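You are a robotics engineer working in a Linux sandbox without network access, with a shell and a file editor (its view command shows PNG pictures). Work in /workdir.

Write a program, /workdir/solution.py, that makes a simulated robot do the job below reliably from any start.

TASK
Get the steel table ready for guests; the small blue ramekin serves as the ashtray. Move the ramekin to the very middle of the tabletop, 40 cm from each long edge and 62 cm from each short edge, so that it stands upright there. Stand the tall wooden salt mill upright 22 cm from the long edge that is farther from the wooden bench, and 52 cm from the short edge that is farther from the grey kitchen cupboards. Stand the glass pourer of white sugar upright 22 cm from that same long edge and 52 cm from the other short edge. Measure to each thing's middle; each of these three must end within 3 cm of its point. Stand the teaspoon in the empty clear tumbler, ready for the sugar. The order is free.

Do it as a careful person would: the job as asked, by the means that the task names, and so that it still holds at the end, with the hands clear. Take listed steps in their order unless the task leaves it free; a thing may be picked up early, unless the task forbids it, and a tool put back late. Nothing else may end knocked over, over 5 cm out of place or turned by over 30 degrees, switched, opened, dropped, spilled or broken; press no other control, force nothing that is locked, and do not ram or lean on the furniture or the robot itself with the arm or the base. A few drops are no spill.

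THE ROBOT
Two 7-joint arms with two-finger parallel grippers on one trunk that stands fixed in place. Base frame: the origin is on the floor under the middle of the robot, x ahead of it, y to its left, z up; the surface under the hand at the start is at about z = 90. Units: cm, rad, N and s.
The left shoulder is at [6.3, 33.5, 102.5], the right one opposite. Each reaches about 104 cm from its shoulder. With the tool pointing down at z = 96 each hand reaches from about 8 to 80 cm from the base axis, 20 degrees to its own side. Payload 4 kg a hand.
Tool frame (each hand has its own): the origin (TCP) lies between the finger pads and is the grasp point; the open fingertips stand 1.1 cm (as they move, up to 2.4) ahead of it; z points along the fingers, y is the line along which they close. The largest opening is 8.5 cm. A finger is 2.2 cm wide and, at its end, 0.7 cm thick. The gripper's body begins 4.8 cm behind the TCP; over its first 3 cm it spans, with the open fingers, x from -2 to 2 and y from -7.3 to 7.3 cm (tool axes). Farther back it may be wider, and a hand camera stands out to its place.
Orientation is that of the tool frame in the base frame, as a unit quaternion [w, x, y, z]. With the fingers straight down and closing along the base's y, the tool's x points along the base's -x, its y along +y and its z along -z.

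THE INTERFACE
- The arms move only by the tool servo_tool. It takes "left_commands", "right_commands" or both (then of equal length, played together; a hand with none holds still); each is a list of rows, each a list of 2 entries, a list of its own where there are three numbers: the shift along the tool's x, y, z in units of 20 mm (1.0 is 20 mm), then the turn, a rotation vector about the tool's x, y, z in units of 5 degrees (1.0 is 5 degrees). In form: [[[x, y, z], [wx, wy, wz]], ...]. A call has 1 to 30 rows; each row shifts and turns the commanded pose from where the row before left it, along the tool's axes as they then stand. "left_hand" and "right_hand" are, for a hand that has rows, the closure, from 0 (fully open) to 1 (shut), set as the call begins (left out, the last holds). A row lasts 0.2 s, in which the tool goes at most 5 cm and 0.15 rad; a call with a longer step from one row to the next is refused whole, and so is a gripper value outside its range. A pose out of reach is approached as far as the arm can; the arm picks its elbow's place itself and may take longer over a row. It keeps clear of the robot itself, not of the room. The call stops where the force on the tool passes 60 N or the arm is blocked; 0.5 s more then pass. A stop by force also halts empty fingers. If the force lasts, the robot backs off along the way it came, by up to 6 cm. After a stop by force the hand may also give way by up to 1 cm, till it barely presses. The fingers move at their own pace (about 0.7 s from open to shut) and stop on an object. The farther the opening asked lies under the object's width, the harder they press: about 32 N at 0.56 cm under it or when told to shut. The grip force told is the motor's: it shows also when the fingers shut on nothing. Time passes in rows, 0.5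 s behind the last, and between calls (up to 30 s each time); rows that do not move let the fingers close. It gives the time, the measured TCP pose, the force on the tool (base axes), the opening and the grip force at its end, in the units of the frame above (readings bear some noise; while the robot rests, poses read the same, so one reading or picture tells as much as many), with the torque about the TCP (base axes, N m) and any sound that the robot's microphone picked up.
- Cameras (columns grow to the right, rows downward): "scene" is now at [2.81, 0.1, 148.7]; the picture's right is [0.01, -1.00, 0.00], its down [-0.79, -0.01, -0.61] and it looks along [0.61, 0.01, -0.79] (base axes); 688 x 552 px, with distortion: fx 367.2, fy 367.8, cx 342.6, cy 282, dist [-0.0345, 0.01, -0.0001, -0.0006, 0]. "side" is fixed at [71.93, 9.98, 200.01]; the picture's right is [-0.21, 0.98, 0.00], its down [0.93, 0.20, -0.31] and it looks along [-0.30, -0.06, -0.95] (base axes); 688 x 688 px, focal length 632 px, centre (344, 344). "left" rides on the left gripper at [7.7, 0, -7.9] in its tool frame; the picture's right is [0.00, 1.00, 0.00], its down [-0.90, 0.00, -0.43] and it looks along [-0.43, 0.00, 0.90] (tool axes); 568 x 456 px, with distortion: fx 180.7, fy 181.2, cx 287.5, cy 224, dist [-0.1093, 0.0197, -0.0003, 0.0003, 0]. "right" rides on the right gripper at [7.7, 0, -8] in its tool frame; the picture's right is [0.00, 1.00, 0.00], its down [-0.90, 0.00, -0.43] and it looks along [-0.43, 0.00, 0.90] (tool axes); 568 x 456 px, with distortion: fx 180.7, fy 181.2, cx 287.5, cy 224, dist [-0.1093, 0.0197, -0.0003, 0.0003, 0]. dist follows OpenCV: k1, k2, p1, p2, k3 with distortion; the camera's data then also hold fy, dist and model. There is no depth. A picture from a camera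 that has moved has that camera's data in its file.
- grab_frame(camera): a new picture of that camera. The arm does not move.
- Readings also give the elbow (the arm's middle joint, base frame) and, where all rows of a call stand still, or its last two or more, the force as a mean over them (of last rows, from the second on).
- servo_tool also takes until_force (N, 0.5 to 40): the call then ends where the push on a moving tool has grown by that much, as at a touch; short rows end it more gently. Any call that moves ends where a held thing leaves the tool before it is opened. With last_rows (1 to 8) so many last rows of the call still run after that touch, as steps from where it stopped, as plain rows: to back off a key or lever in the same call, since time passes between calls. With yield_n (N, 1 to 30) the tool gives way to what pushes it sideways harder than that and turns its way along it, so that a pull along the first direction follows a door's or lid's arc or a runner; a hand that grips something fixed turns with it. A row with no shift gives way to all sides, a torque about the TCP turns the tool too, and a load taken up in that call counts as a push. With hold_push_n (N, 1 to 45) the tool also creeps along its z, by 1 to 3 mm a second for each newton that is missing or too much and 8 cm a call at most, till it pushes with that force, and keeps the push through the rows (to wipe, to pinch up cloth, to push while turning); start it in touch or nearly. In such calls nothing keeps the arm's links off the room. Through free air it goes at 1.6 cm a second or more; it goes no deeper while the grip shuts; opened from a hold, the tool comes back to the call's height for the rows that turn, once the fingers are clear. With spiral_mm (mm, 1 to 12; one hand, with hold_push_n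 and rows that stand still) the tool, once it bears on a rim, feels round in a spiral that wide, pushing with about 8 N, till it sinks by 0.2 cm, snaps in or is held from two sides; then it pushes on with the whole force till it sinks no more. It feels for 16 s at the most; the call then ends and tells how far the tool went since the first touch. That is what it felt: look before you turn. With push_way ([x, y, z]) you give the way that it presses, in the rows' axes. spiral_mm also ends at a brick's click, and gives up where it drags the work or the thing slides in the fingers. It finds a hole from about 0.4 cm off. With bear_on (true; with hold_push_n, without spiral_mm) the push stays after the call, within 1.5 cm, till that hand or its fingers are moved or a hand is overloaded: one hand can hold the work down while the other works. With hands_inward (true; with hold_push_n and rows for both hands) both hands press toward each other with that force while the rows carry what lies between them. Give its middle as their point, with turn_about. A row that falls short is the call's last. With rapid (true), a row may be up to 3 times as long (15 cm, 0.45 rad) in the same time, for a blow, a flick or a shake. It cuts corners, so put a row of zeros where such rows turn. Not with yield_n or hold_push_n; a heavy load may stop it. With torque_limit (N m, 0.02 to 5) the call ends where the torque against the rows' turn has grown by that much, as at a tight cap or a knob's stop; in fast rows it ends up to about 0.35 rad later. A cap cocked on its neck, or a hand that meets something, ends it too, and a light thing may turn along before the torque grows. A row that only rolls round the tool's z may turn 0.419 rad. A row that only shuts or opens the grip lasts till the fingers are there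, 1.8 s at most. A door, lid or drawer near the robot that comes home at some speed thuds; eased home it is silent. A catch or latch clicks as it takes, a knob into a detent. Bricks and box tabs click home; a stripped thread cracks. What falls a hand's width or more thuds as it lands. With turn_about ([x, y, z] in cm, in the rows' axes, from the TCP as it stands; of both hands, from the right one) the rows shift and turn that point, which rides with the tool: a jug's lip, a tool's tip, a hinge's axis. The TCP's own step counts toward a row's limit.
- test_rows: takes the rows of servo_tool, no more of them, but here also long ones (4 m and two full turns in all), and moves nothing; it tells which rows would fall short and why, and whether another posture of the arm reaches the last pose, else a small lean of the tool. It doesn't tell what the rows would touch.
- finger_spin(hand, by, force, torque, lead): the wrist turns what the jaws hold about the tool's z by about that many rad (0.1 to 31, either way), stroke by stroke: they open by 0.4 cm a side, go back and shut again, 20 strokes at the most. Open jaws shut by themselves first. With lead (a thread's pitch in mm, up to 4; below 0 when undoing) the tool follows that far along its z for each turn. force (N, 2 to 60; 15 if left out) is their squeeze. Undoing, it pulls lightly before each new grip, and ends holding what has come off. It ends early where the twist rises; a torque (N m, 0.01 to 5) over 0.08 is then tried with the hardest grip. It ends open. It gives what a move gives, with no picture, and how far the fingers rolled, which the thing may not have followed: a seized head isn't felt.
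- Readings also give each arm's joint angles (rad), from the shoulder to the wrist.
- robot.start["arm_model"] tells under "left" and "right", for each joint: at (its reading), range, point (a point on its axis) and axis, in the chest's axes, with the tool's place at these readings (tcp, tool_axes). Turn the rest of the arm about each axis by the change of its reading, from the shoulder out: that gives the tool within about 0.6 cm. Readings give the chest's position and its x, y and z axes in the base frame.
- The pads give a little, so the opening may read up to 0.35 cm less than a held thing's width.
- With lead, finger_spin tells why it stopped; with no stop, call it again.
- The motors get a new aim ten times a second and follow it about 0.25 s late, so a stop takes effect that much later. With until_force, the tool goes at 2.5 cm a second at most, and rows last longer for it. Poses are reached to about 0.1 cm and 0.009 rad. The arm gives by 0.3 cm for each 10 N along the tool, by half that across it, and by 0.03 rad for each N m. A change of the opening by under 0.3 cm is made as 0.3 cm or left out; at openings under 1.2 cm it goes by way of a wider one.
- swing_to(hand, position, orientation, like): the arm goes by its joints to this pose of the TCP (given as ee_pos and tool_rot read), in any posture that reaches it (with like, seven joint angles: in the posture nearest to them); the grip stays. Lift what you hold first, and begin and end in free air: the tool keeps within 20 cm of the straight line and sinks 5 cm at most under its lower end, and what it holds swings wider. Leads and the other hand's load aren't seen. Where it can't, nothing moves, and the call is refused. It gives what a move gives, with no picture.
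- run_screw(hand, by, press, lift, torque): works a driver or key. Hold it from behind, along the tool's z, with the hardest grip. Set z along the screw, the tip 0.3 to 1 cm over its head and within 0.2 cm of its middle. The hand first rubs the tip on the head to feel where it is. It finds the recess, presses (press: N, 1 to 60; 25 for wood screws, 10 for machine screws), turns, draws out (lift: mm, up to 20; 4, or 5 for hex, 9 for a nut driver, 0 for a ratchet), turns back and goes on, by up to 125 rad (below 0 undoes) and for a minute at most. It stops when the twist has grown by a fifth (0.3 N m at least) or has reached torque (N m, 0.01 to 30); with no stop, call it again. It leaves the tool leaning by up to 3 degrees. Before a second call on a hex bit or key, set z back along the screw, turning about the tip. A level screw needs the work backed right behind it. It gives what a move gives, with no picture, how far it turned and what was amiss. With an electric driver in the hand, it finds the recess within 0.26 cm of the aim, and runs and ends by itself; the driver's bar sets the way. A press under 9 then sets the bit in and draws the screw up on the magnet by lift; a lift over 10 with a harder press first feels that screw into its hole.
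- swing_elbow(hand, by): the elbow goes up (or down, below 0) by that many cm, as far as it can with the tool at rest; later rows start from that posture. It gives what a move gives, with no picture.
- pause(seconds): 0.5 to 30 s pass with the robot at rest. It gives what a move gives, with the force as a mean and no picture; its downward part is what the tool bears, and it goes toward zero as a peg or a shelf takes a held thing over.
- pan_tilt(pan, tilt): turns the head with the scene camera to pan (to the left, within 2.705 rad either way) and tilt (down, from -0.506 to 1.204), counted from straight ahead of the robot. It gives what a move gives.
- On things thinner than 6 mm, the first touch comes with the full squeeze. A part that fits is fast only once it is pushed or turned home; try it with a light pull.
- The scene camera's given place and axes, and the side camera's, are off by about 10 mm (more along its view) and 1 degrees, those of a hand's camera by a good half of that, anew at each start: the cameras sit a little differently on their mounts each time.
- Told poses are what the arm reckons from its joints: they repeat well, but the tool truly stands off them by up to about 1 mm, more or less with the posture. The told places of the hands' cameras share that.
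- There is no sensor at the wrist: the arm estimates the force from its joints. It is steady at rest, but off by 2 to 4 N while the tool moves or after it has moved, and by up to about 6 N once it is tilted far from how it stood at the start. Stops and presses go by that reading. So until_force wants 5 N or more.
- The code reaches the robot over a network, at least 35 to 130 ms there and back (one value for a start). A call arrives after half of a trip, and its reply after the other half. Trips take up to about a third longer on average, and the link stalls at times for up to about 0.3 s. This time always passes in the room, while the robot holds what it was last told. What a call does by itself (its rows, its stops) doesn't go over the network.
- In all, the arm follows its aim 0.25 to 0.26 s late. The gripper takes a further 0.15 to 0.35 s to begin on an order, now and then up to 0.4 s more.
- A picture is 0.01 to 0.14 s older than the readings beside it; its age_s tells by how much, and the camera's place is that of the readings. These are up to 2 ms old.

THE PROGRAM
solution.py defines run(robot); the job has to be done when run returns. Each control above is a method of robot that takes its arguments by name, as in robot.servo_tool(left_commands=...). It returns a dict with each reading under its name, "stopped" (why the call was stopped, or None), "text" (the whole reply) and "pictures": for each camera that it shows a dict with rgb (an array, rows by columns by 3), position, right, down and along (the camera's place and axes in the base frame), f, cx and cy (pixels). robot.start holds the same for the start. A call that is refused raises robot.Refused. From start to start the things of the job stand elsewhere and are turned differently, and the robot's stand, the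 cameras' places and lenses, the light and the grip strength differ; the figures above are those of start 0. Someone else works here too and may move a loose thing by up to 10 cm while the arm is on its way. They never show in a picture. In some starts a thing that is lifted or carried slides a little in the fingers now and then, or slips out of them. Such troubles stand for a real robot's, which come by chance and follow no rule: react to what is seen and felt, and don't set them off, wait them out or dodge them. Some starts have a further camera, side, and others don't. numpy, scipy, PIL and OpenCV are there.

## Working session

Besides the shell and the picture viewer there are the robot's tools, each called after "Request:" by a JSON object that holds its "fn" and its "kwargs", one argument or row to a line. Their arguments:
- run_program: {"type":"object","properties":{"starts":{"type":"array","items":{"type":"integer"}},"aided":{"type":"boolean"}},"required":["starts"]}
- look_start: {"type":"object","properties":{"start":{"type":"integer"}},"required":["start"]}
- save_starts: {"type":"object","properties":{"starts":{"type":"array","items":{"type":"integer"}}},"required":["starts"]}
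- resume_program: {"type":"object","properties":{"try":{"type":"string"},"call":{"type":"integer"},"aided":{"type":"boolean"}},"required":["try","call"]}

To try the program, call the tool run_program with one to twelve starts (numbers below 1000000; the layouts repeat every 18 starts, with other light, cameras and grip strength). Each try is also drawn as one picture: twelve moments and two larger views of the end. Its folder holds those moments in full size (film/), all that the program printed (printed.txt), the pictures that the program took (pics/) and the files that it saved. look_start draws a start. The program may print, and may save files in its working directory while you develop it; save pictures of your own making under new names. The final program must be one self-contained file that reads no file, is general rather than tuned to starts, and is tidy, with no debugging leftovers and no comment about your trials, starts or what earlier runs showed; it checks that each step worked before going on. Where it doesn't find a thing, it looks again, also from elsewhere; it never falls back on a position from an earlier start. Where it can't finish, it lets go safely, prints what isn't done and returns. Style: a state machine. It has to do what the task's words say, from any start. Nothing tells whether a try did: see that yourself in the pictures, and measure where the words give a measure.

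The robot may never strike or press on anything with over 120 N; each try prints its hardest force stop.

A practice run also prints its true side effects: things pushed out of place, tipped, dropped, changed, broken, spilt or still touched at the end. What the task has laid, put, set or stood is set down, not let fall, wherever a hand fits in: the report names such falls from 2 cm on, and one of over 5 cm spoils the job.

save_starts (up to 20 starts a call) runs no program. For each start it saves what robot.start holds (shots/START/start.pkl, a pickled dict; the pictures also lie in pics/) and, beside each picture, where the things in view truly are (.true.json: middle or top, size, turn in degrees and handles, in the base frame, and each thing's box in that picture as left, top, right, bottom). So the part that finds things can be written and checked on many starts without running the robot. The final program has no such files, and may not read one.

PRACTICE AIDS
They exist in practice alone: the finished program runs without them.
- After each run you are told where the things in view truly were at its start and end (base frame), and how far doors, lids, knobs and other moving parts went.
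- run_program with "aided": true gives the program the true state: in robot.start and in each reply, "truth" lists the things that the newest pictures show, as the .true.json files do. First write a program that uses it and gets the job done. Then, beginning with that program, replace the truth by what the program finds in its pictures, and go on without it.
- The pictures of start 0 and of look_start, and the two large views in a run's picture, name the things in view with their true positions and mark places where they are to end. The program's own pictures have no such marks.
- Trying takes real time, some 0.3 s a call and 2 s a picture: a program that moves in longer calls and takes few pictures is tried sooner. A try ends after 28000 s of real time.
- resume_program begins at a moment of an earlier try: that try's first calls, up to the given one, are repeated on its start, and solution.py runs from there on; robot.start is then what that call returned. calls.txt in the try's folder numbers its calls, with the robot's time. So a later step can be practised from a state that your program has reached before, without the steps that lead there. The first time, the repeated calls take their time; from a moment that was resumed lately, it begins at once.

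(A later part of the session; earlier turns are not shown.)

```bash
cd /workdir; sed -n 1,420p solution.py
```

```text
"""Lays the steel table: ramekin, salt mill and sugar pourer to their points, the teaspoon into the tumbler.

The robot stands at the long edge that is farther from the bench, with the cupboards to its right.
Lengths are in cm and angles in rad. A pose is (x, y, z, yaw, pitch) of a frame whose x axis heads toward yaw and
rises by pitch. For a hand that axis points to its camera's side, so its pitch leans the fingers from straight down
toward that heading. For a thing it runs from the foot to the top, or from the spoon's handle to its bowl.
"""
import contextlib
import itertools
import math
from dataclasses import dataclass, field, replace
from enum import Enum, auto

import cv2
import numpy as np
from scipy import ndimage
from scipy.optimize import least_squares
from scipy.spatial.transform import Rotation

MILL, RAMEKIN, POURER, TUMBLER, SPOON = "salt mill", "ramekin", "sugar pourer", "tumbler", "teaspoon"
TABLE_HALF = np.array([40.0, 62.0])
GOALS = {RAMEKIN: (0.0, 0.0), MILL: (22 - 40.0, 62 - 52.0), POURER: (22 - 40.0, 52 - 62.0)}  # from the table's middle
SURFACE_Z = 90.0
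WIDE_OPEN = 8.5
UP = np.array([0.0, 0.0, 1.0])


# ---------------------------------------------------------------- geometry

def unit(vectors):
    return vectors / np.maximum(np.linalg.norm(vectors, axis=-1, keepdims=True), 1e-9)


def heading(angle):
    return np.stack([np.cos(angle), np.sin(angle), np.zeros_like(angle)], -1)


def wrap(angle):
    return (angle + math.pi) % (2 * math.pi) - math.pi


def full_circle(count):
    return np.linspace(0, 2 * math.pi, count, endpoint=False)


def grid_of(*axes):
    """Every combination of the given values, as rows."""
    return np.stack(np.meshgrid(*axes, indexing="ij"), -1).reshape(-1, len(axes))


def axes_of(poses):
    """Rotation matrices of poses."""
    ahead, pitch = heading(poses[..., 3]), poses[..., 4:5]
    x, z = np.cos(pitch) * ahead + np.sin(pitch) * UP, np.sin(pitch) * ahead - np.cos(pitch) * UP
    return np.stack([x, np.cross(z, x), z], -1)


def placed(points, poses):
    """Base-frame places of points that are given in the frames of poses."""
    return poses[..., None, :3] + points[:, :3] @ np.swapaxes(axes_of(poses), -1, -2)


def shifted(pose, offset):
    return np.concatenate([pose[:3] + offset, pose[3:]])


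def backed_off(pose, distance):
    return shifted(pose, -distance * axes_of(pose)[:, 2])


# ---------------------------------------------------------------- cameras

MOUNT_SPREAD = np.array([0.7, 0.7, 1.2, 0.014, 0.014, 0.014])


class View:
    """One picture with its camera; `mounts` holds the estimated mounting error of each camera."""

    def __init__(self, camera, picture, mounts, opening=WIDE_OPEN):
        self.camera, self.mounts = camera, mounts
        self.rgb = np.asarray(picture["rgb"])[..., :3].astype(np.float32)
        self.told_place = np.array(picture["position"], float)
        axes = np.array([picture[k] for k in ("right", "down", "along")], float).T
        self.told_axes = Rotation.from_matrix(axes).as_matrix()
        self.focal = np.array([picture["f"], picture.get("fy", picture["f"])], float)
        self.centre = np.array([picture["cx"], picture["cy"]], float)
        self.dist = np.array(picture.get("dist", np.zeros(5)), float)
        self.usable = np.zeros(self.rgb.shape[:2], np.float32)
        self.usable[3:-3, 3:-3] = 1
        if camera != "scene":
            outline = gripper_outline(opening) * self.focal + self.centre
            cv2.fillPoly(self.usable, [np.round(outline).astype(np.int32)], 0)

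    def pose(self, mount=None):
        mount = self.mounts[self.camera] if mount is None else mount
        return (self.told_place + self.told_axes @ mount[:3],
                self.told_axes @ Rotation.from_rotvec(mount[3:]).as_matrix())

    def project(self, points, mount=None):
        """Pixels of base-frame points; those behind or far beside the lens land outside the picture."""
        place, axes = self.pose(mount)
        local = (points - place.astype(points.dtype)) @ axes.astype(points.dtype)
        depth = np.maximum(local[..., 2], 1e-3)
        x, y = np.clip(local[..., 0] / depth, -4, 4), np.clip(local[..., 1] / depth, -4, 4)
        k1, k2, p1, p2, k3 = (float(k) for k in self.dist)
        r2 = x * x + y * y
        radial = 1 + r2 * (k1 + r2 * (k2 + r2 * k3))
        u = x * radial + 2 * p1 * x * y + p2 * (r2 + 2 * x * x)
        v = y * radial + p1 * (r2 + 2 * y * y) + 2 * p2 * x * y
        u = np.where(local[..., 2] > 1, u, 99)
        return np.stack([u * float(self.focal[0]) + float(self.centre[0]),
                         v * float(self.focal[1]) + float(self.centre[1])], -1)

    def bearings(self, pixels):
        """Unit rays through pixels, in the camera's own axes."""
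        matrix = np.array([[self.focal[0], 0, self.centre[0]], [0, self.focal[1], self.centre[1]], [0, 0, 1]])
        flat = cv2.undistortPointsIter(np.reshape(pixels, (-1, 1, 2)).astype(float), matrix, self.dist, None, None,
                                       (cv2.TERM_CRITERIA_COUNT, 30, 0)).reshape(-1, 2)
        return unit(np.column_stack([flat, np.ones(len(flat))]))

    def rays(self, step=1):
        """Unit rays in the base frame through every step-th pixel."""
        rows, columns = np.mgrid[step // 2:self.rgb.shape[0]:step, step // 2:self.rgb.shape[1]:step]
        return (self.bearings(np.dstack([columns, rows])) @ self.pose()[1].T).reshape(rows.shape + (3,))

    def sees(self, pixels):
        return sample(self.usable, pixels) > 0.99


def gripper_outline(opening):
    """What a hand's own gripper covers in its camera, in focal lengths from the picture's centre."""
    gap, tip = opening / 24.4, 0.03 + 0.07 * (opening / WIDE_OPEN) ** 2
    half = np.array([(max(gap - 0.09, 0), 0.56), (max(gap - 0.09, 0), tip), (gap + 0.17, tip), (gap + 0.33, tip + 0.23),
                     (gap + 0.6, tip + 0.3), (1.7, 1.1), (1.7, 1.4)])
    return np.concatenate([half, half[::-1] * [-1, 1]])


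def sample(image, pixels):
    """Values of an image at fractional pixels of any array shape; zero outside."""
    flat = pixels.reshape(-1, 2).astype(np.float32)
    count = len(flat)
    grid = np.pad(flat, ((0, -count % 512), (0, 0))).reshape(-1, 512, 2)
    values = cv2.remap(image, grid, None, cv2.INTER_LINEAR, borderMode=cv2.BORDER_CONSTANT)
    return values.reshape((-1,) + image.shape[2:])[:count].reshape(pixels.shape[:-1] + image.shape[2:])


# ---------------------------------------------------------------- the table

class Table:
    """The tabletop's frame: x runs from the robot's long edge to the far one, y to the robot's left."""

    def __init__(self, x, y, yaw, z):
        self.middle, self.yaw, self.z = np.array([x, y, z]), yaw, z
        self.axes = Rotation.from_rotvec([0, 0, yaw]).as_matrix()

    def to_base(self, points):
        return np.asarray(points) @ self.axes.T + self.middle

    def to_table(self, points):
        return (np.asarray(points) - self.middle) @ self.axes

    def margin(self, points):
        """How far points lie inside the tabletop's edge."""
        return np.min(TABLE_HALF - np.abs(self.to_table(points)[..., :2]), -1)


def table_border(spacing):
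    """Points along the four edges in the table's frame, with their outward normals."""
    points, normals = [], []
    for across in (0, 1):
        along = np.arange(3 - TABLE_HALF[1 - across], TABLE_HALF[1 - across] - 2.9, spacing)
        for sign in (-1, 1):
            edge, normal = np.zeros((2, len(along), 3))
            edge[:, across], edge[:, 1 - across], normal[:, across] = sign * TABLE_HALF[across], along, sign
            points.append(edge)
            normals.append(normal)
    return np.concatenate(points), np.concatenate(normals)


def steel_map(view):
    """High on bright bare steel, low on wood, plants and shade."""
    red, blue = view.rgb[..., 0], view.rgb[..., 2]
    return cv2.GaussianBlur(blue - np.maximum(red - blue, 0), (0, 0), 0.7)


def guess_table(view):
    """The rectangle of the tabletop's size that is brightest inside against outside."""
    xs, ys = np.arange(-30.0, 190), np.arange(-130.0, 131)
    grid = np.stack(np.meshgrid(xs, ys, [SURFACE_Z], indexing="ij"), -1)[:, :, 0]
    pixels = view.project(grid)
    plan, seen = sample(steel_map(view), pixels), view.sees(pixels)
    plan = np.where(seen, plan - np.percentile(plan[seen], 65), 0).astype(np.float32)
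    offsets = np.stack(np.meshgrid(np.arange(-80.0, 81), np.arange(-80.0, 81), [0.0], indexing="ij"), -1)[:, :, 0]
    best = None
    for yaw in np.radians(np.arange(-30, 31, 1.5)):
        depth = Table(0, 0, yaw, 0).margin(offsets)
        kernel = np.where(np.abs(depth) < 6, np.clip(depth / 2, -1, 1), 0).astype(np.float32)
        score = cv2.filter2D(plan, -1, kernel, borderType=cv2.BORDER_CONSTANT)
        i, j = np.unravel_index(score.argmax(), score.shape)
        if best is None or score[i, j] > best[0]:
            best = score[i, j], Table(xs[i], ys[j], yaw, SURFACE_Z)
    return best[1]


def find_border(view, steel, table, reach):
    """Where the table's edges run in a picture, searched `reach` pixels round where they are expected."""
    points, outward = table_border(1.5)
    pixels = view.project(table.to_base(points))
    tangent = unit(view.project(table.to_base(points + 0.3 * np.cross(UP, outward))) - pixels)
    normal = tangent[:, ::-1] * [1, -1]
    normal *= np.sign(np.sum(normal * (view.project(table.to_base(points + 0.3 * outward)) - pixels), -1))[:, None]
    steps = np.arange(-reach - 2, reach + 2.1, 0.5)
    lines = pixels[:, None] + steps[:, None] * normal[:, None]
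    profile = np.mean([sample(steel, lines + side * tangent[:, None]) for side in (-1.5, 0, 1.5)], 0)
    drop = profile[:, :-4] - profile[:, 4:]
    inner, outer = (sample(view.rgb, lines + side * normal[:, None])[:, 2:-2] for side in (-2.5, 2.5))
    warmer = (outer - inner) @ np.array([1.0, 0.0, -1.0])
    darker = outer.sum(-1) < 0.5 * inner.sum(-1)
    rows, peak = np.arange(len(drop)), np.where((warmer > 15) | darker, drop, 0)[:, 1:-1].argmax(1) + 1
    before, top, after = (drop[rows, peak + k] for k in (-1, 0, 1))
    shift = steps[peak + 2] + 0.25 * np.clip((after - before) / np.maximum(2 * top - before - after, 1e-3), -1, 1)
    good = view.sees(lines).all(1) & (top > 20) & (top >= np.maximum(before, after)) & (np.abs(shift) < reach)
    return points[good], (pixels + shift[:, None] * normal)[good], normal[good]


def plan_picture(view, grid):
    """A view laid flat on a plane, with even contrast, and the mask of what it covers well."""
    pixels = view.project(grid)
    grey = cv2.GaussianBlur(sample(view.rgb.mean(-1), pixels), (0, 0), 1.0)
    detail = grey - cv2.GaussianBlur(grey, (0, 0), 5)
    flat = 128 + 50 * detail / np.sqrt(cv2.GaussianBlur(detail ** 2, (0, 0), 6) + 9)
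    steep = unit(view.pose()[0] - grid)[..., 2] > 0.45
    covered = cv2.erode((view.sees(pixels) & steep).astype(np.uint8), np.ones((21, 21), np.uint8))
    return np.clip(flat, 0, 255).astype(np.uint8), covered


def match_views(views, table):
    """Pairs of rays to the same marks on the floor and on the table, for every two views."""
    pairs = []
    for height, cell, half in ((0.0, 0.8, (170, 200)), (table.z + 2, 0.3, TABLE_HALF - 2)):
        xs, ys = (np.arange(-h, h, cell) + c for h, c in zip(half, table.middle))
        grid = np.stack(np.meshgrid(xs, ys, [height], indexing="ij"), -1)[:, :, 0].astype(np.float32)
        plans = [plan_picture(view, grid) for view in views]
        for i, j in itertools.combinations(range(len(views)), 2):
            (first, first_mask), (second, second_mask) = plans[i], plans[j]
            corners = cv2.goodFeaturesToTrack(first, 400, 0.05, 9, mask=first_mask & second_mask, blockSize=9)
            if corners is None:
                continue
            tracked, status, _ = cv2.calcOpticalFlowPyrLK(first, second, corners, None, winSize=(19, 19), maxLevel=1)
            patch = np.stack(np.meshgrid(np.arange(-9, 10), np.arange(-9, 10)), -1).reshape(-1, 2)
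            looks = [sample(image, spots + patch) - 128.0 for image, spots in ((first, corners), (second, tracked))]
            alike = (np.sum(unit(looks[0]) * unit(looks[1]), -1) > 0.75) & (status[:, 0] > 0)
            if alike.sum() >= 5:
                rays = [view.bearings(view.project(sample(grid, spots[alike, 0])))
                        for view, spots in ((views[i], corners), (views[j], tracked))]
                pairs.append((views[i], views[j], *rays))
    return pairs


def soften(misses, scale):
    """Residuals whose squares form the Cauchy loss."""
    return np.sign(misses) * scale * np.sqrt(np.log1p((misses / scale) ** 2))


def ray_misses(first, second, first_rays, second_rays, mounts):
    """By how many pixels, about, the paired rays of two views pass each other."""
    (a_place, a_axes), (b_place, b_axes) = (view.pose(mounts[view.camera]) for view in (first, second))
    a, b, baseline = first_rays @ a_axes.T, second_rays @ b_axes.T, unit(b_place - a_place)
    a_side, b_side = np.cross(baseline, a), np.cross(baseline, b)
    slack = np.sum(b_side ** 2, -1) / first.focal[0] ** 2 + np.sum(a_side ** 2, -1) / second.focal[0] ** 2
    return np.sum(a_side * b, -1) / np.sqrt(slack + 1e-12)


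def fit_table(views, table, mounts):
    """Fits the table's place and the cameras' mounting errors together to the edges in all views.

    Updates `mounts`; returns the table and whether the edges confirm it."""
    cameras = sorted(mounts)
    steel, pairs = [steel_map(view) for view in views], []
    state = np.concatenate([[*table.middle[:2], table.yaw, table.z]] + [mounts[c] for c in cameras])
    spread = np.concatenate([MOUNT_SPREAD * (1.0 if c == "scene" else 0.6) for c in cameras])

    def unpack(values):
        return Table(*values[:4]), dict(zip(cameras, values[4:].reshape(-1, 6)))

    def misses(values, found):
        trial, trial_mounts = unpack(values)
        return np.concatenate([
            np.sum((view.project(trial.to_base(points), trial_mounts[view.camera]) - pixels) * normal, -1)
            for view, (points, pixels, normal) in zip(views, found)])

    def cost(values, found, scale):
        marks = np.concatenate([[0.0]] + [ray_misses(*pair, unpack(values)[1]) for pair in pairs])
        return np.concatenate([soften(misses(values, found), scale) / 5.0, soften(marks, scale) / 0.7,
                               values[4:] / spread, [(values[3] - SURFACE_Z) / 0.15]])

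    for reach, scale in ((20, 4.0), (10, 2.0), (4, 0.8), (3, 0.5)):
        found = [find_border(view, image, table, reach) for view, image in zip(views, steel)]
        if reach == 4:
            pairs = match_views(views, table)
        state = least_squares(cost, state, args=(found, scale), x_scale="jac", max_nfev=25).x
        table, fitted = unpack(state)
        mounts.update(fitted)
    on_edge = np.concatenate([points for points, _, _ in found])[np.abs(misses(state, found)) < 1]
    support = [np.sum(on_edge[:, k] * sign > TABLE_HALF[k] - 0.1) for k in (0, 1) for sign in (-1, 1)]
    return table, sorted(support)[1] >= 20 and min(support) >= 5


# ---------------------------------------------------------------- the things

@dataclass(frozen=True)
class Shape:
    """A thing's size, and its outline as (height, radius) pairs from its foot up."""
    height: float
    radius: float
    wall: tuple
    rims: tuple = ()
    seams: tuple = ()
    head: tuple = ()
    wall_weight: float = 1.0
    least_score: float = 0.5


SHAPES = {
    MILL: Shape(18.0, 2.8, wall=((0.3, 2.6), (12.5, 2.3)), seams=((0.3, 2.6),), head=(15.3, 2.35), least_score=0.45),
    RAMEKIN: Shape(4.6, 4.5, wall=((0.2, 4.2), (4.4, 4.5)), rims=((4.6, 4.4), (4.6, 4.15)), seams=((0.0, 4.1),)),
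    POURER: Shape(13.5, 3.4, wall=((0.3, 3.25), (10.5, 2.9)), rims=((12.85, 2.7),), seams=((11.7, 2.75), (0.7, 3.2)),
                  least_score=0.52),
    TUMBLER: Shape(9.2, 4.0, wall=((0.3, 3.35), (9.2, 4.05)), rims=((9.25, 3.8),), seams=((0.2, 3.3),),
                   wall_weight=0.3),
    SPOON: Shape(14.0, 0.9, wall=((0.0, 0.5), (11.5, 1.4)), rims=((14.0, 0.6),), least_score=0.44),
}
SPOON_BOWL = (4.8, 2.25, 1.4)  # its middle along the spoon, half its length, half its width
SPOON_ARCH = ((-7, -4, 1.5, 2.6, 7), (0.5, 0.4, -0.55, -0.35, -0.3))  # along it, and how far under its middle
STRIKING_PARTS = {SPOON: SPOON_BOWL[0], POURER: 5.6, MILL: 0.0}  # bowl, cap and wooden body, from the middle on
TUMBLER_BOTTOM = 1.0


@dataclass(frozen=True)
class Sighting:
    """The pose of a thing's middle, and how well a picture showed it there."""
    pose: np.ndarray
    score: float = 0.0

    @property
    def xy(self):
        return self.pose[:2]

    @property
    def lying(self):
        return abs(self.pose[4]) < 0.7

    def differs(self, other, tolerance=1.6):
        turned = abs(wrap(self.pose[3] - other.pose[3])) if self.lying else 0
        return np.linalg.norm(self.xy - other.xy) > tolerance or turned > 0.3


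def best_of(sightings):
    return max(sightings, key=lambda sighting: sighting.score, default=Sighting(np.zeros(5)))


def resting_poses(name, spots, yaws, table, lying=False):
    """The poses of a thing that stands or lies on the table, at each spot with each heading."""
    shape = SHAPES[name]
    height, pitch = (shape.radius - 0.2, 0.0) if lying or name == SPOON else (shape.height / 2, math.pi / 2)
    rest = grid_of([table.z + height], yaws, [pitch])
    return np.hstack([np.repeat(np.reshape(spots, (-1, 2)), len(rest), 0), np.tile(rest, (np.size(spots) // 2, 1))])


def spoon_in_tumbler(tumbler, table, yaws, slants, tip_outs, tip_asides):
    """Poses of the spoon with its tip on the tumbler's bottom, that far off the middle, slanting from upright."""
    yaw, slant, out, aside = grid_of(yaws, slants, tip_outs, tip_asides).T
    tips = (np.append(tumbler.xy, table.z + TUMBLER_BOTTOM)
            + out[:, None] * heading(yaw) + aside[:, None] * heading(yaw + math.pi / 2))
    poses = np.column_stack([tips, yaw, slant - math.pi / 2])
    poses[:, :3] -= SHAPES[SPOON].height / 2 * axes_of(poses)[..., 0]
    return poses


def hull_points(name, pose):
    shape = SHAPES[name]
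    circles = shape.wall + shape.rims + (((shape.head[0] + 1, shape.head[1]),) if shape.head else ())
    return placed(np.array([(z - shape.height / 2, r * math.cos(turn), r * math.sin(turn))
                            for z, r in circles for turn in full_circle(16)]), pose)


def body_distance(name, pose, points):
    """The distance of points from a thing, taken as a cylinder."""
    shape, local = SHAPES[name], (points - pose[:3]) @ axes_of(pose)
    out, over = np.hypot(local[..., 1], local[..., 2]) - shape.radius, np.abs(local[..., 0]) - shape.height / 2
    return np.hypot(np.maximum(out, 0), np.maximum(over, 0)) + np.minimum(np.maximum(out, over), 0)


class Evidence:
    """Edge and colour maps of one view, which outlines are matched against."""

    def __init__(self, view, table):
        self.view = view
        self.eye = view.pose()[0].astype(np.float32)
        pixels = view.project(table.to_base(grid_of(np.arange(-38.0, 0), np.arange(-55.0, 56), [0.0])))
        pixels = pixels[view.sees(pixels)]
        pixels = pixels if len(pixels) > 50 else np.argwhere(view.usable > 0)[::97, ::-1]

        smooth = cv2.GaussianBlur(view.rgb, (0, 0), 0.7)
        detail = smooth - cv2.GaussianBlur(view.rgb, (0, 0), 4)
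        dx, dy = (cv2.Scharr(detail, -1, *order) / 32 for order in ((1, 0), (0, 1)))
        xx, yy, xy = (cv2.GaussianBlur((a * b).mean(-1), (0, 0), 0.7) for a, b in ((dx, dx), (dy, dy), (dx, dy)))
        energy = xx + yy
        floor = 6 * np.percentile(sample(energy, pixels), 40) + 4
        self.edges = np.dstack([yy - xx, -2 * xy]) / (energy + floor)[..., None].astype(np.float32)
        self.faint = np.dstack([yy - xx, -2 * xy]) / (energy + 0.2 * floor)[..., None].astype(np.float32)
        self.busy = cv2.GaussianBlur(energy / (energy + 60), (0, 0), 1.5)
        self.grey = smooth.mean(-1)
        self.grain = float(math.sqrt(floor))

        logs = np.log(smooth + 12)
        red, green, blue = np.moveaxis(logs - np.median(sample(logs, pixels), 0), -1, 0)
        self.blue = np.clip((blue - red - 0.12) / 0.2, 0, 1)
        self.wood = np.clip((red - blue - 0.17) / 0.13, 0, 1) * np.clip((red - green - 0.05) / 0.06, 0, 1)
        leaf = np.clip((green - np.maximum(red, blue) - 0.1) / 0.1, 0, 1)
```

```bash
cd /workdir; sed -n 420,860p solution.py
```

```text
        leaf = np.clip((green - np.maximum(red, blue) - 0.1) / 0.1, 0, 1)
        self.coloured = np.maximum.reduce([self.blue, self.wood, leaf])
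        self.foliage = np.minimum(5 * cv2.GaussianBlur(leaf, (0, 0), 8), 1)  # also covers the small leaves between
        rays = view.rays(4)
        over_table = table.margin(self.eye + rays * (self.eye[2] - table.z) / np.maximum(-rays[..., 2:], 0.01)) > 0.5
        self.wood *= cv2.resize(np.where(over_table, 1, 0.45).astype(np.float32), red.shape[::-1])  # the floor is wood
        self.open = view.usable.copy()

    def hide(self, points):
        """Leaves out what lies behind a body, given by points on its hull."""
        pixels = self.view.project(points)
        if np.abs(pixels).max() < 2000:
            hull = cv2.convexHull(np.round(pixels).astype(np.int32))
            cv2.fillConvexPoly(self.open, hull, 0)
            cv2.polylines(self.open, [hull], True, 0, 5)

    def hide_balls(self, balls):
        """Leaves out what lies behind balls, given as rows of (x, y, z, radius)."""
        corners = unit(grid_of(*[(-1.0, 0.0, 1.0)] * 3))
        for ball in balls:
            self.hide(ball[:3] + ball[3] * corners)

    def edge_sums(self, edges, points, tangents, weights):
        """Weighted edge agreement along outlines, and the weight that is in sight."""
        pixels = self.view.project(points)
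        way = unit(self.view.project(points + 0.2 * tangents) - pixels)
        found = sample(edges, pixels)
        agree = found[..., 0] * (way[..., 0] ** 2 - way[..., 1] ** 2) + found[..., 1] * 2 * way[..., 0] * way[..., 1]
        shown = weights * sample(self.open, pixels)
        return np.sum(agree * shown, -1), np.sum(shown, -1)

    def mean(self, image, points):
        pixels = self.view.project(points)
        shown = sample(self.open, pixels)
        return np.sum(sample(image, pixels) * shown, -1) / (np.sum(shown, -1) + 0.5)


def score_round(name, evidence, poses):
    """How well a round thing at each pose explains a view, and which share of it is in sight."""
    shape = SHAPES[name]
    axis = axes_of(poses)[:, None, :, 0].astype(np.float32)
    foot = poses[:, None, :3].astype(np.float32) - axis * np.float32(shape.height / 2)
    eye_height = np.sum((evidence.eye - foot) * axis, -1, keepdims=True)
    toward = evidence.eye - foot - eye_height * axis + np.float32(1e-3)
    eye_range, toward = np.linalg.norm(toward, axis=-1, keepdims=True), unit(toward)
    side = np.cross(axis, toward)
    (z0, r0), (z1, r1) = shape.wall
    slope = (r1 - r0) / (z1 - z0)
    grazing = (r0 + slope * (eye_height - z0)) / eye_range
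    parts = []

    steps = np.linspace(0.06, 0.94, int(z1 - z0) + 2, dtype=np.float32)[:, None]
    heights, radii = z0 + steps * (z1 - z0), r0 + steps * (r1 - r0)
    cosine = np.clip(grazing, -1, 1)
    slant = eye_range / np.hypot(eye_range, eye_height - z1 / 2)
    for sign in (-1, 1):
        radial = cosine * toward + sign * np.sqrt(1 - cosine ** 2) * side
        points = foot + heights * axis + radii * radial
        weight = shape.wall_weight * slant * (np.abs(grazing) < 0.9) * np.ones_like(steps)
        parts.append((points, np.broadcast_to(axis + slope * radial, points.shape), weight))

    turn = full_circle(24).astype(np.float32)[:, None]
    radial, tangent = np.cos(turn) * toward + np.sin(turn) * side, np.cos(turn) * side - np.sin(turn) * toward
    facing = np.cos(turn) > np.maximum(grazing, 0) + 0.1
    for z, r in shape.rims:
        parts.append((foot + z * axis + r * radial, tangent, (facing | (eye_height > z)) * np.float32(r / 3)))
    for z, r in shape.seams:
        parts.append((foot + z * axis + r * radial, tangent, facing * np.float32(shape.wall_weight * r / 4)))
    skin = [foot + heights * axis + radii * (math.cos(a) * toward + math.sin(a) * side) for a in (-0.6, 0, 0.6)]
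    if shape.head:
        z, r = shape.head
        over = np.cross(unit(evidence.eye - foot - z * axis), side)
        radial, tangent = np.cos(turn) * over + np.sin(turn) * side, np.cos(turn) * side - np.sin(turn) * over
        parts.append((foot + z * axis + r * radial, tangent,
                      (np.sum(radial * axis, -1, keepdims=True) > -0.25) * np.float32(r / 3)))
        skin.append(foot + z * axis + 0.7 * r * radial)

    points, tangents, weights = (np.concatenate(column, 1) for column in zip(*parts))
    agree, shown = evidence.edge_sums(evidence.edges, points, tangents, weights[..., 0])
    score, skin = agree / (shown + 1), np.concatenate(skin, 1)
    if name == MILL:
        score *= np.clip(2 * evidence.mean(evidence.wood, skin) - 0.2, 0, 1)
    elif name == RAMEKIN:
        score *= np.where(grazing[:, 0, 0] < 0.6, 0.4 + 0.6 * evidence.mean(evidence.blue, skin), 1.0)
    else:
        z, r = shape.rims[0]
        score *= 1 - evidence.mean(evidence.coloured, skin)
        score *= np.clip(0.3 + 1.5 * evidence.mean(evidence.busy, foot + z * axis + r * radial), 0, 1)
    if name == TUMBLER:  # seen edge on, its rim is like any straight line
        score *= np.clip(3 * (eye_height - shape.height) / eye_range, 0, 1)[:, 0, 0]
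    return score, shown / np.maximum(weights.sum((1, 2)), 1e-3)


def score_spoon(evidence, poses):
    """The same for the spoon: a glittering oval bowl with a thin streak of a handle behind it."""
    def points(along, across):
        return placed(np.column_stack([along, across, np.interp(along, *SPOON_ARCH)]), poses).astype(np.float32)

    turn, (middle, length, width) = full_circle(20), SPOON_BOWL
    rim, around = (points(middle + (length + out) * np.cos(turn), (width + out) * np.sin(turn)) for out in (0, 1.6))
    agree, shown = evidence.edge_sums(evidence.edges, rim, unit(np.roll(rim, -1, 1) - np.roll(rim, 1, 1)), 1.0)
    bowl = np.maximum(agree / (shown + 1), 0) * np.clip(0.2 + 2 * evidence.mean(evidence.busy, rim), 0, 1)

    along, width = np.linspace(-6.5, 1.5, 17), np.linspace(0.45, 0.25, 17)
    spine = points(along, 0 * width)
    way = unit(np.gradient(spine, axis=1))
    agree, handle_shown = sum(np.array(evidence.edge_sums(evidence.faint, points(along, k * width), way, 1.0))
                              for k in (-1, 1))
    flanks = np.maximum(*(evidence.mean(evidence.grey, points(along, k * (width + 0.3))) for k in (-1, 1)))
    ridge = np.maximum(evidence.mean(evidence.grey, spine) - flanks, 0)
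    handle = 0.6 * np.maximum(agree / (handle_shown + 1), 0) + 0.4 * ridge / (ridge + 2 * evidence.grain)

    alone = (1 - evidence.mean(evidence.busy, around)) * (1 - evidence.mean(evidence.foliage, spine))
    plain = 1 - evidence.mean(evidence.coloured, np.concatenate([rim, spine], 1)) ** 2
    share = np.minimum(shown / len(turn), 0.3 + handle_shown / (2 * len(along)))
    return np.sqrt(bowl * (handle + 0.02)) * alone * plain, share


def score_poses(name, evidence, poses):
    """The score of each pose; it fades where little of the thing would be in sight."""
    scores = [np.zeros(0)]
    for start in range(0, len(poses), 2000):
        some = poses[start:start + 2000]
        score, share = score_spoon(evidence, some) if name == SPOON else score_round(name, evidence, some)
        scores.append(score * np.clip((share - 0.25) / 0.4, 0, 1))
    return np.concatenate(scores)


def best_pose(name, evidence, poses):
    scores = score_poses(name, evidence, poses)
    return Sighting(poses[scores.argmax()], float(scores.max()))


def refine(name, evidence, pose, step=0.4):
    """Climbs from a pose on the table to the best one near it."""
    best = Sighting(pose)
    moves = grid_of((0, -1, 1), (0, -1, 1), [0], (0, -0.15, 0.15) if best.lying else [0], [0])
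    for _ in range(30):
        last, best = best, best_pose(name, evidence, best.pose + step * moves)
        if best.score <= last.score + 1e-6:
            step /= 2
        if step < 0.04:
            break
    return best


def search(name, evidence, spots, table, lying=False):
    """The best sighting of a thing whose middle or, if it lies, whose most striking part is near one of the spots."""
    lying = lying or name == SPOON
    if lying and len(spots):
        probes = resting_poses(name, spots, [0.0], table, lying)[:, None, :3] + 1.2 * heading(full_circle(8))
        spots = spots[evidence.mean(evidence.wood if name == MILL else evidence.busy, probes) > 0.12]
    poses = resting_poses(name, spots, full_circle(36 if lying else 1), table, lying)
    if lying:
        poses[:, :3] -= STRIKING_PARTS[name] * heading(poses[:, 3])
    scores, found = score_poses(name, evidence, poses), []
    while len(found) < 6 and scores.max(initial=0) > 0.1:
        pose = poses[scores.argmax()]
        found.append(refine(name, evidence, pose, 0.3))
        near = np.linalg.norm(poses[:, :2] - pose[:2], axis=1) < 1.5
        scores[near & (np.abs(wrap(poses[:, 3] - pose[3])) < 0.4)] = 0
    return best_of(found)


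def stereo_points(first, others, table):
    """Points on whatever rises from the table, where one view's marks agree with those of two views near it."""
    eye, rays = first.pose()[0], first.rays().astype(np.float32)
    run = rays / np.maximum(-rays[..., 2:], 0.2)

    def detail(view):
        return cv2.GaussianBlur(view.rgb, (0, 0), 0.8) - cv2.GaussianBlur(view.rgb, (0, 0), 2.5)

    def pooled(a, b):
        return cv2.blur((a * b).mean(-1), (7, 7))

    marks, other_marks = detail(first), [detail(view) for view in others]
    strength = pooled(marks, marks)
    heights = np.arange(-3.0, 27, 0.75)
    agreement = np.ones((len(heights),) + strength.shape, np.float32)
    for layer, height in zip(agreement, heights):
        points = eye.astype(np.float32) + run * np.float32(eye[2] - table.z - height)
        for view, image in zip(others, other_marks):
            pixels = view.project(points)
            seen = sample(image, pixels)
            alike = pooled(marks, seen) / np.sqrt((strength + 0.3) * (pooled(seen, seen) + 0.3))
            np.minimum(layer, alike * view.sees(pixels), out=layer)
    height = heights[agreement.argmax(0)]
    points = eye + run * (eye[2] - table.z - height)[..., None]
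    steady = cv2.blur((np.abs(height - cv2.medianBlur(height.astype(np.float32), 5)) < 1).astype(np.float32), (5, 5))
    good = (agreement.max(0) > 0.75) & (steady > 0.7) & (height > 1.4) & (height < heights[-1]) & (first.usable > 0)
    leafy = first.rgb[..., 1] > 1.1 * np.maximum(first.rgb[..., 0], first.rgb[..., 2])
    over_table = table.margin(eye + run * (eye[2] - table.z)) > 2
    return points[good & (rays[..., 2] < -0.45) & (over_table | (leafy & (table.margin(points) > -height / 3)))]


class Clutter:
    """The distance to everything on the table, except for the job's things at the given poses.

    The spoon's bowl mirrors marks to false heights, so a small, low lump may be nothing but the spoon."""

    def __init__(self, points, named_poses, table):
        self.table = table
        for name, pose in named_poses:
            points = points[body_distance(name, pose, points) > 2.5]
        self.corner = np.append(-TABLE_HALF - 15, 0)
        counts = np.zeros(np.append(2 * TABLE_HALF + 31, 45).astype(int), np.float32)
        cells = self.cells(points)
        np.add.at(counts, cells, 1)
        solid = (counts > 0) & (ndimage.uniform_filter(counts, 3) * 27 > 25)
        labels, _ = ndimage.label(ndimage.binary_dilation(solid, iterations=1))
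        solid &= np.bincount(labels[cells], minlength=labels.max() + 1)[labels] > 150
        solid = np.logical_or.accumulate(solid[..., ::-1], -1)[..., ::-1]
        patches, _ = ndimage.label(ndimage.binary_dilation(solid[..., 0], iterations=2))
        areas, tall = (np.bincount(patches.ravel(), solid[..., height].ravel())[patches] for height in (0, 6))
        bulky = solid & ((areas > 100) | (tall > 0))[..., None]
        self.field, self.bulky_field = (ndimage.distance_transform_edt(~part) if part.any() else part + 99.0
                                        for part in (solid, bulky))

    def cells(self, points):
        index = np.round(self.table.to_table(points) - self.corner).astype(int)
        return tuple(np.moveaxis(np.clip(index, 0, np.append(2 * TABLE_HALF + 30, 44).astype(int)), -1, 0))

    def distance(self, points, for_spoon):
        return (self.bulky_field if for_spoon else self.field)[self.cells(points)]


class Likeness:
    """How a held thing looks in the hand's own camera, to tell later whether it still sits that way."""

    def __init__(self, view, hull):
        region = np.zeros(view.usable.shape, np.uint8)
        cv2.fillConvexPoly(region, cv2.convexHull(np.round(view.project(hull)).astype(np.int32)), 1)
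        self.region = (cv2.dilate(region, np.ones((7, 7))) > 0) & (view.usable > 0)
        self.edges = self.edges_in(view)

    def edges_in(self, view):
        smooth = cv2.GaussianBlur(np.log(view.rgb + 20), (0, 0), 1.2)
        dx, dy = (cv2.Scharr(smooth, -1, *order)[self.region] / 32 for order in ((1, 0), (0, 1)))
        xx, yy, xy = ((a * b).mean(-1) for a, b in ((dx, dx), (dy, dy), (dx, dy)))
        return unit((np.array([xx - yy, 2 * xy]) / (xx + yy + 0.03 ** 2)).ravel())

    def match(self, view):
        return float(self.edges @ self.edges_in(view))


# ---------------------------------------------------------------- the arms

FREE_STEP, CARRY_STEP = 3.2, 1.8  # cm in a servo row


def fingertip(opening):
    """How far the fingertips stand ahead of the TCP."""
    return math.sqrt(5.7 ** 2 - (opening / 2 - 0.52) ** 2) - 3.25


def hand_balls(opening):
    """Balls (x, y, z, radius) in the tool frame that cover fingers, gripper, cameras and wrist."""
    tip, half = fingertip(opening), opening / 2
    pairs = [(0, half + 0.5, tip - 1.0, 1.2), (0, half + 0.9, tip - 3.0, 1.4), (0, half + 1.5, tip - 5.3, 1.8),
             (0, 3.9 + 0.18 * opening, -7, 2.1), (0, 1.8, -7, 2.4), (5, 2.7, -16, 2.8)]
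    singles = [(0, 0, -10, 4.3), (0, 0, -14, 4.6), (0, 0, -19, 5), (0, 0, -24, 5), (0, 0, -30, 5.5), (8, 0, -9, 2.6)]
    return np.array([(x, sign * y, z, r) for x, y, z, r in pairs for sign in (-1, 1)] + singles, float)


class Arm:
    """One arm: its readings, a model of its reach, and its moves."""

    def __init__(self, link, name):
        self.link, self.name, self.side = link, name, 1 if name == "left" else -1
        model = link.robot.start["arm_model"][name]
        shoulder, elbow, wrist = (np.array(model["point"][k]) for k in (1, 3, 5))
        self.shoulder = shoulder + link.readings["chest position"]
        self.lengths = [np.linalg.norm(a - b) for a, b in ((shoulder, elbow), (elbow, wrist), (wrist, model["tcp"]))]
        self.yaw = -self.side * math.pi
        self.park = np.array([25, 60 * self.side, 122, 0.95 * self.side, 0.2])

    @property
    def opening(self):
        return self.link.readings[self.name + "_width"]

    @property
    def parked(self):
        return np.linalg.norm(self.pose[:3] - self.park[:3]) < 3

    @property
    def axes(self):
        w, x, y, z = self.link.readings[self.name + "_tool_rot"]
        return Rotation.from_quat([x, y, z, w]).as_matrix()

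    @property
    def pose(self):
        axes = self.axes
        yaw = self.yaw + wrap(math.atan2(axes[0, 1], -axes[1, 1]) - self.yaw)
        lean = math.atan2(axes[:, 2] @ heading(yaw), -axes[2, 2])
        return np.array([*self.link.readings[self.name + "_ee_pos"], yaw, lean])

    def balls(self):
        """Balls in the base frame that cover the whole arm as it stands."""
        hand = hand_balls(self.opening)
        centres, elbow = placed(hand, self.pose), np.array(self.link.readings[self.name + "_elbow"])
        wrist = backed_off(self.pose, self.lengths[2])[:3]
        links = np.concatenate([np.linspace(self.shoulder, elbow, 9), np.linspace(elbow, wrist, 8)])
        return np.column_stack([np.concatenate([centres, links]), np.append(hand[:, 3], [6.0] * len(links))])

    def strain(self, poses):
        """How near the joints come to their ends along paths of poses, elbow up: 0 is easy, above 1 out of reach."""
        upper, fore, hand = self.lengths
        axes = axes_of(poses)
        line = poses[..., :3] - hand * axes[..., 2] - self.shoulder
        span = np.linalg.norm(line, axis=-1, keepdims=True)
        along = line / span
        hinge = unit(np.cross(UP, along))
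        rise = np.arccos(np.clip((upper ** 2 + span ** 2 - fore ** 2) / (2 * upper * span), -1, 1))
        forearm = unit(line - upper * (np.cos(rise) * along + np.sin(rise) * np.cross(along, hinge)))
        bend = np.cross(forearm, axes[..., 2])

        def turn(start, end, about):
            angle = np.arctan2(np.sum(np.cross(start, end) * about, -1), np.sum(start * end, -1))
            return np.abs(np.unwrap(angle, axis=-1))

        pitch = np.arctan2(np.linalg.norm(bend, axis=-1), np.sum(forearm * axes[..., 2], -1))
        ranges = ((span[..., 0], 66, 72.3), (span[..., 0], 32, 25.5), (np.hypot(line[..., 0], line[..., 1]), 20, 8),
                  (pitch, 1.7, 2.03), (pitch, 0.5, 0.12), (turn(hinge, bend, forearm), 1.5, 2.7),
                  (turn(bend, -axes[..., 1], axes[..., 2]), 2.2, 2.95))
        return np.max([np.maximum((value - easy) / (end - easy), 0) for value, easy, end in ranges], (0, -1))

    def rows(self, poses):
        """The servo rows that lead from the measured pose through the given ones."""
        rows, place, axes = [], self.pose[:3], self.axes
        for pose, next_axes in zip(poses, axes_of(poses)):
            turn = Rotation.from_matrix(axes.T @ next_axes).as_rotvec()
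            rows.append([((pose[:3] - place) @ axes / 2).tolist(), (turn / math.radians(5)).tolist()])
            place, axes = pose[:3], next_axes
        return rows

    def can_follow(self, waypoints):
        """Asks the robot whether the arm gets through the waypoints."""
        poses, last = [], self.pose
        for pose in waypoints:
            poses += list(np.linspace(last, pose, 2 + int(np.abs(pose - last)[3:].max() / 0.6))[1:])
            last = pose
        try:
            reply = self.link.robot.test_rows(**{self.name + "_commands": self.rows(np.array(poses[:30]))})
        except self.link.robot.Refused:
            return True
        return "would fall short" not in reply["text"]

    def move(self, goal, step=FREE_STEP, **options):
        return self.link.move({self: goal}, step, **options)

    def set_opening(self, opening):
        closure, still = float(np.clip(1 - opening / WIDE_OPEN, 0, 1)), [[[0, 0, 0], [0, 0, 0]]]
        self.link.call("servo_tool", **{self.name + "_commands": still, self.name + "_hand": closure})

    def unwind(self):
        """Turns the shoulder's joints back if they have wound up against each other; the hand keeps its pose."""
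        joints, place, turn = (np.array(self.link.readings[f"{self.name}_{reading}"])
                               for reading in ("joint angles", "ee_pos", "tool_rot"))
        if max(abs(joints[0]), abs(joints[2])) > 1.3:
            with contextlib.suppress(self.link.robot.Refused):
                self.link.call("swing_to", hand=self.name, position=place.tolist(), orientation=turn.tolist(),
                               like=(joints * [0, 0, 0, 1, 0, 1, 1]).tolist())


class Link:
    """The robot, with its latest readings."""

    def __init__(self, robot):
        self.robot, self.readings = robot, dict(robot.start)
        self.mounts = {camera: np.zeros(6) for camera in ("left", "right", "scene")}
        self.arms = [Arm(self, "left"), Arm(self, "right")]

    def call(self, control, **arguments):
        reply = getattr(self.robot, control)(**arguments)
        self.readings.update(reply)
        return reply

    def view(self, camera):
        picture = self.call("grab_frame", camera=camera)["pictures"][camera]
        return View(camera, picture, self.mounts, self.readings.get(camera + "_width", WIDE_OPEN))

    def turn_head(self, pan, tilt):
        self.call("pan_tilt", pan=pan, tilt=tilt)
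        return self.view("scene")

    def move(self, goals, step=FREE_STEP, **options):
        """Moves arms straight to their goal poses, easing in and out. Returns why that stopped, or None."""
        def rows_needed():
            gaps = [goal - arm.pose for arm, goal in goals.items()]
            return max(max(np.linalg.norm(g[:3]) / step, np.linalg.norm(g[3:]) / 0.085) for g in gaps)

        for calls_left in range(math.ceil((rows_needed() + 0.01) / 28), 0, -1):
            count = min(math.ceil(rows_needed() / calls_left) + 2, 30)
            speed = np.minimum(np.minimum(np.arange(count), np.arange(count)[::-1]) + 1, 3)
            shares = np.cumsum(speed)[:, None] / speed.sum() / calls_left
            rows = {arm.name + "_commands": arm.rows(arm.pose + shares * (goal - arm.pose))
                    for arm, goal in goals.items()}
            stopped = self.call("servo_tool", **rows, **options)["stopped"]
            for arm in goals:
                arm.yaw = arm.pose[3]
            if stopped:
                return stopped
        gaps = [goal - arm.pose for arm, goal in goals.items()]
        return "fell short" if any(np.linalg.norm(g[:3]) > 1.0 or np.abs(g[3:]).max() > 0.06 for g in gaps) else None


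# ---------------------------------------------------------------- planning

HOVER, LAST_LOOK = 9.0, 5.5  # from the grasp, back along the fingers
CARRY_HEIGHTS = (3.5, 7.5, 12.0, 16.5, 21.0)
LONGEST_LEG = 14.0
EASY_COST, STUCK_COST = 9.0, 300.0
GRIP_POINTS = {MILL: (14.2, 0.0), POURER: (10.6, 0.0), RAMEKIN: (4.5, 4.15)}  # height, and how far off its axis
LYING_GRIP_POINTS = {MILL: (2.5, 5.5, -0.5, -3.5), POURER: (2.0, 4.0, -0.5), SPOON: (1.7,)}  # up from the middle
OPENINGS = {MILL: 8.5, POURER: 8.5, RAMEKIN: 3.6, SPOON: 4.0}
RELEASE_OPENINGS = {**OPENINGS, SPOON: 2.4}
HELD_WIDTHS = {MILL: (3.5, 5.9), POURER: (4.5, 7.1), RAMEKIN: (0.3, 1.6), SPOON: (0.3, 1.6)}


@dataclass(frozen=True)
class Grip:
    """A way to take a thing: the hand's lean, which wall (ramekin) or way round, and where along a lying thing."""
    lean: float
    side: int
    along: float
    cost: float


@dataclass(frozen=True)
class Hold:
    """How a thing sits in a hand: its middle in the tool frame, whether both head the same way, and its pitch."""
    offset: np.ndarray
    way: int
    pitch: float

    @classmethod
    def between(cls, tool, thing):
        way = 1 if math.cos(thing[3] - tool[3]) > 0 else -1
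        return cls((thing[:3] - tool[:3]) @ axes_of(tool), way, thing[4] - way * tool[4])

    def thing_poses(self, tools):
```

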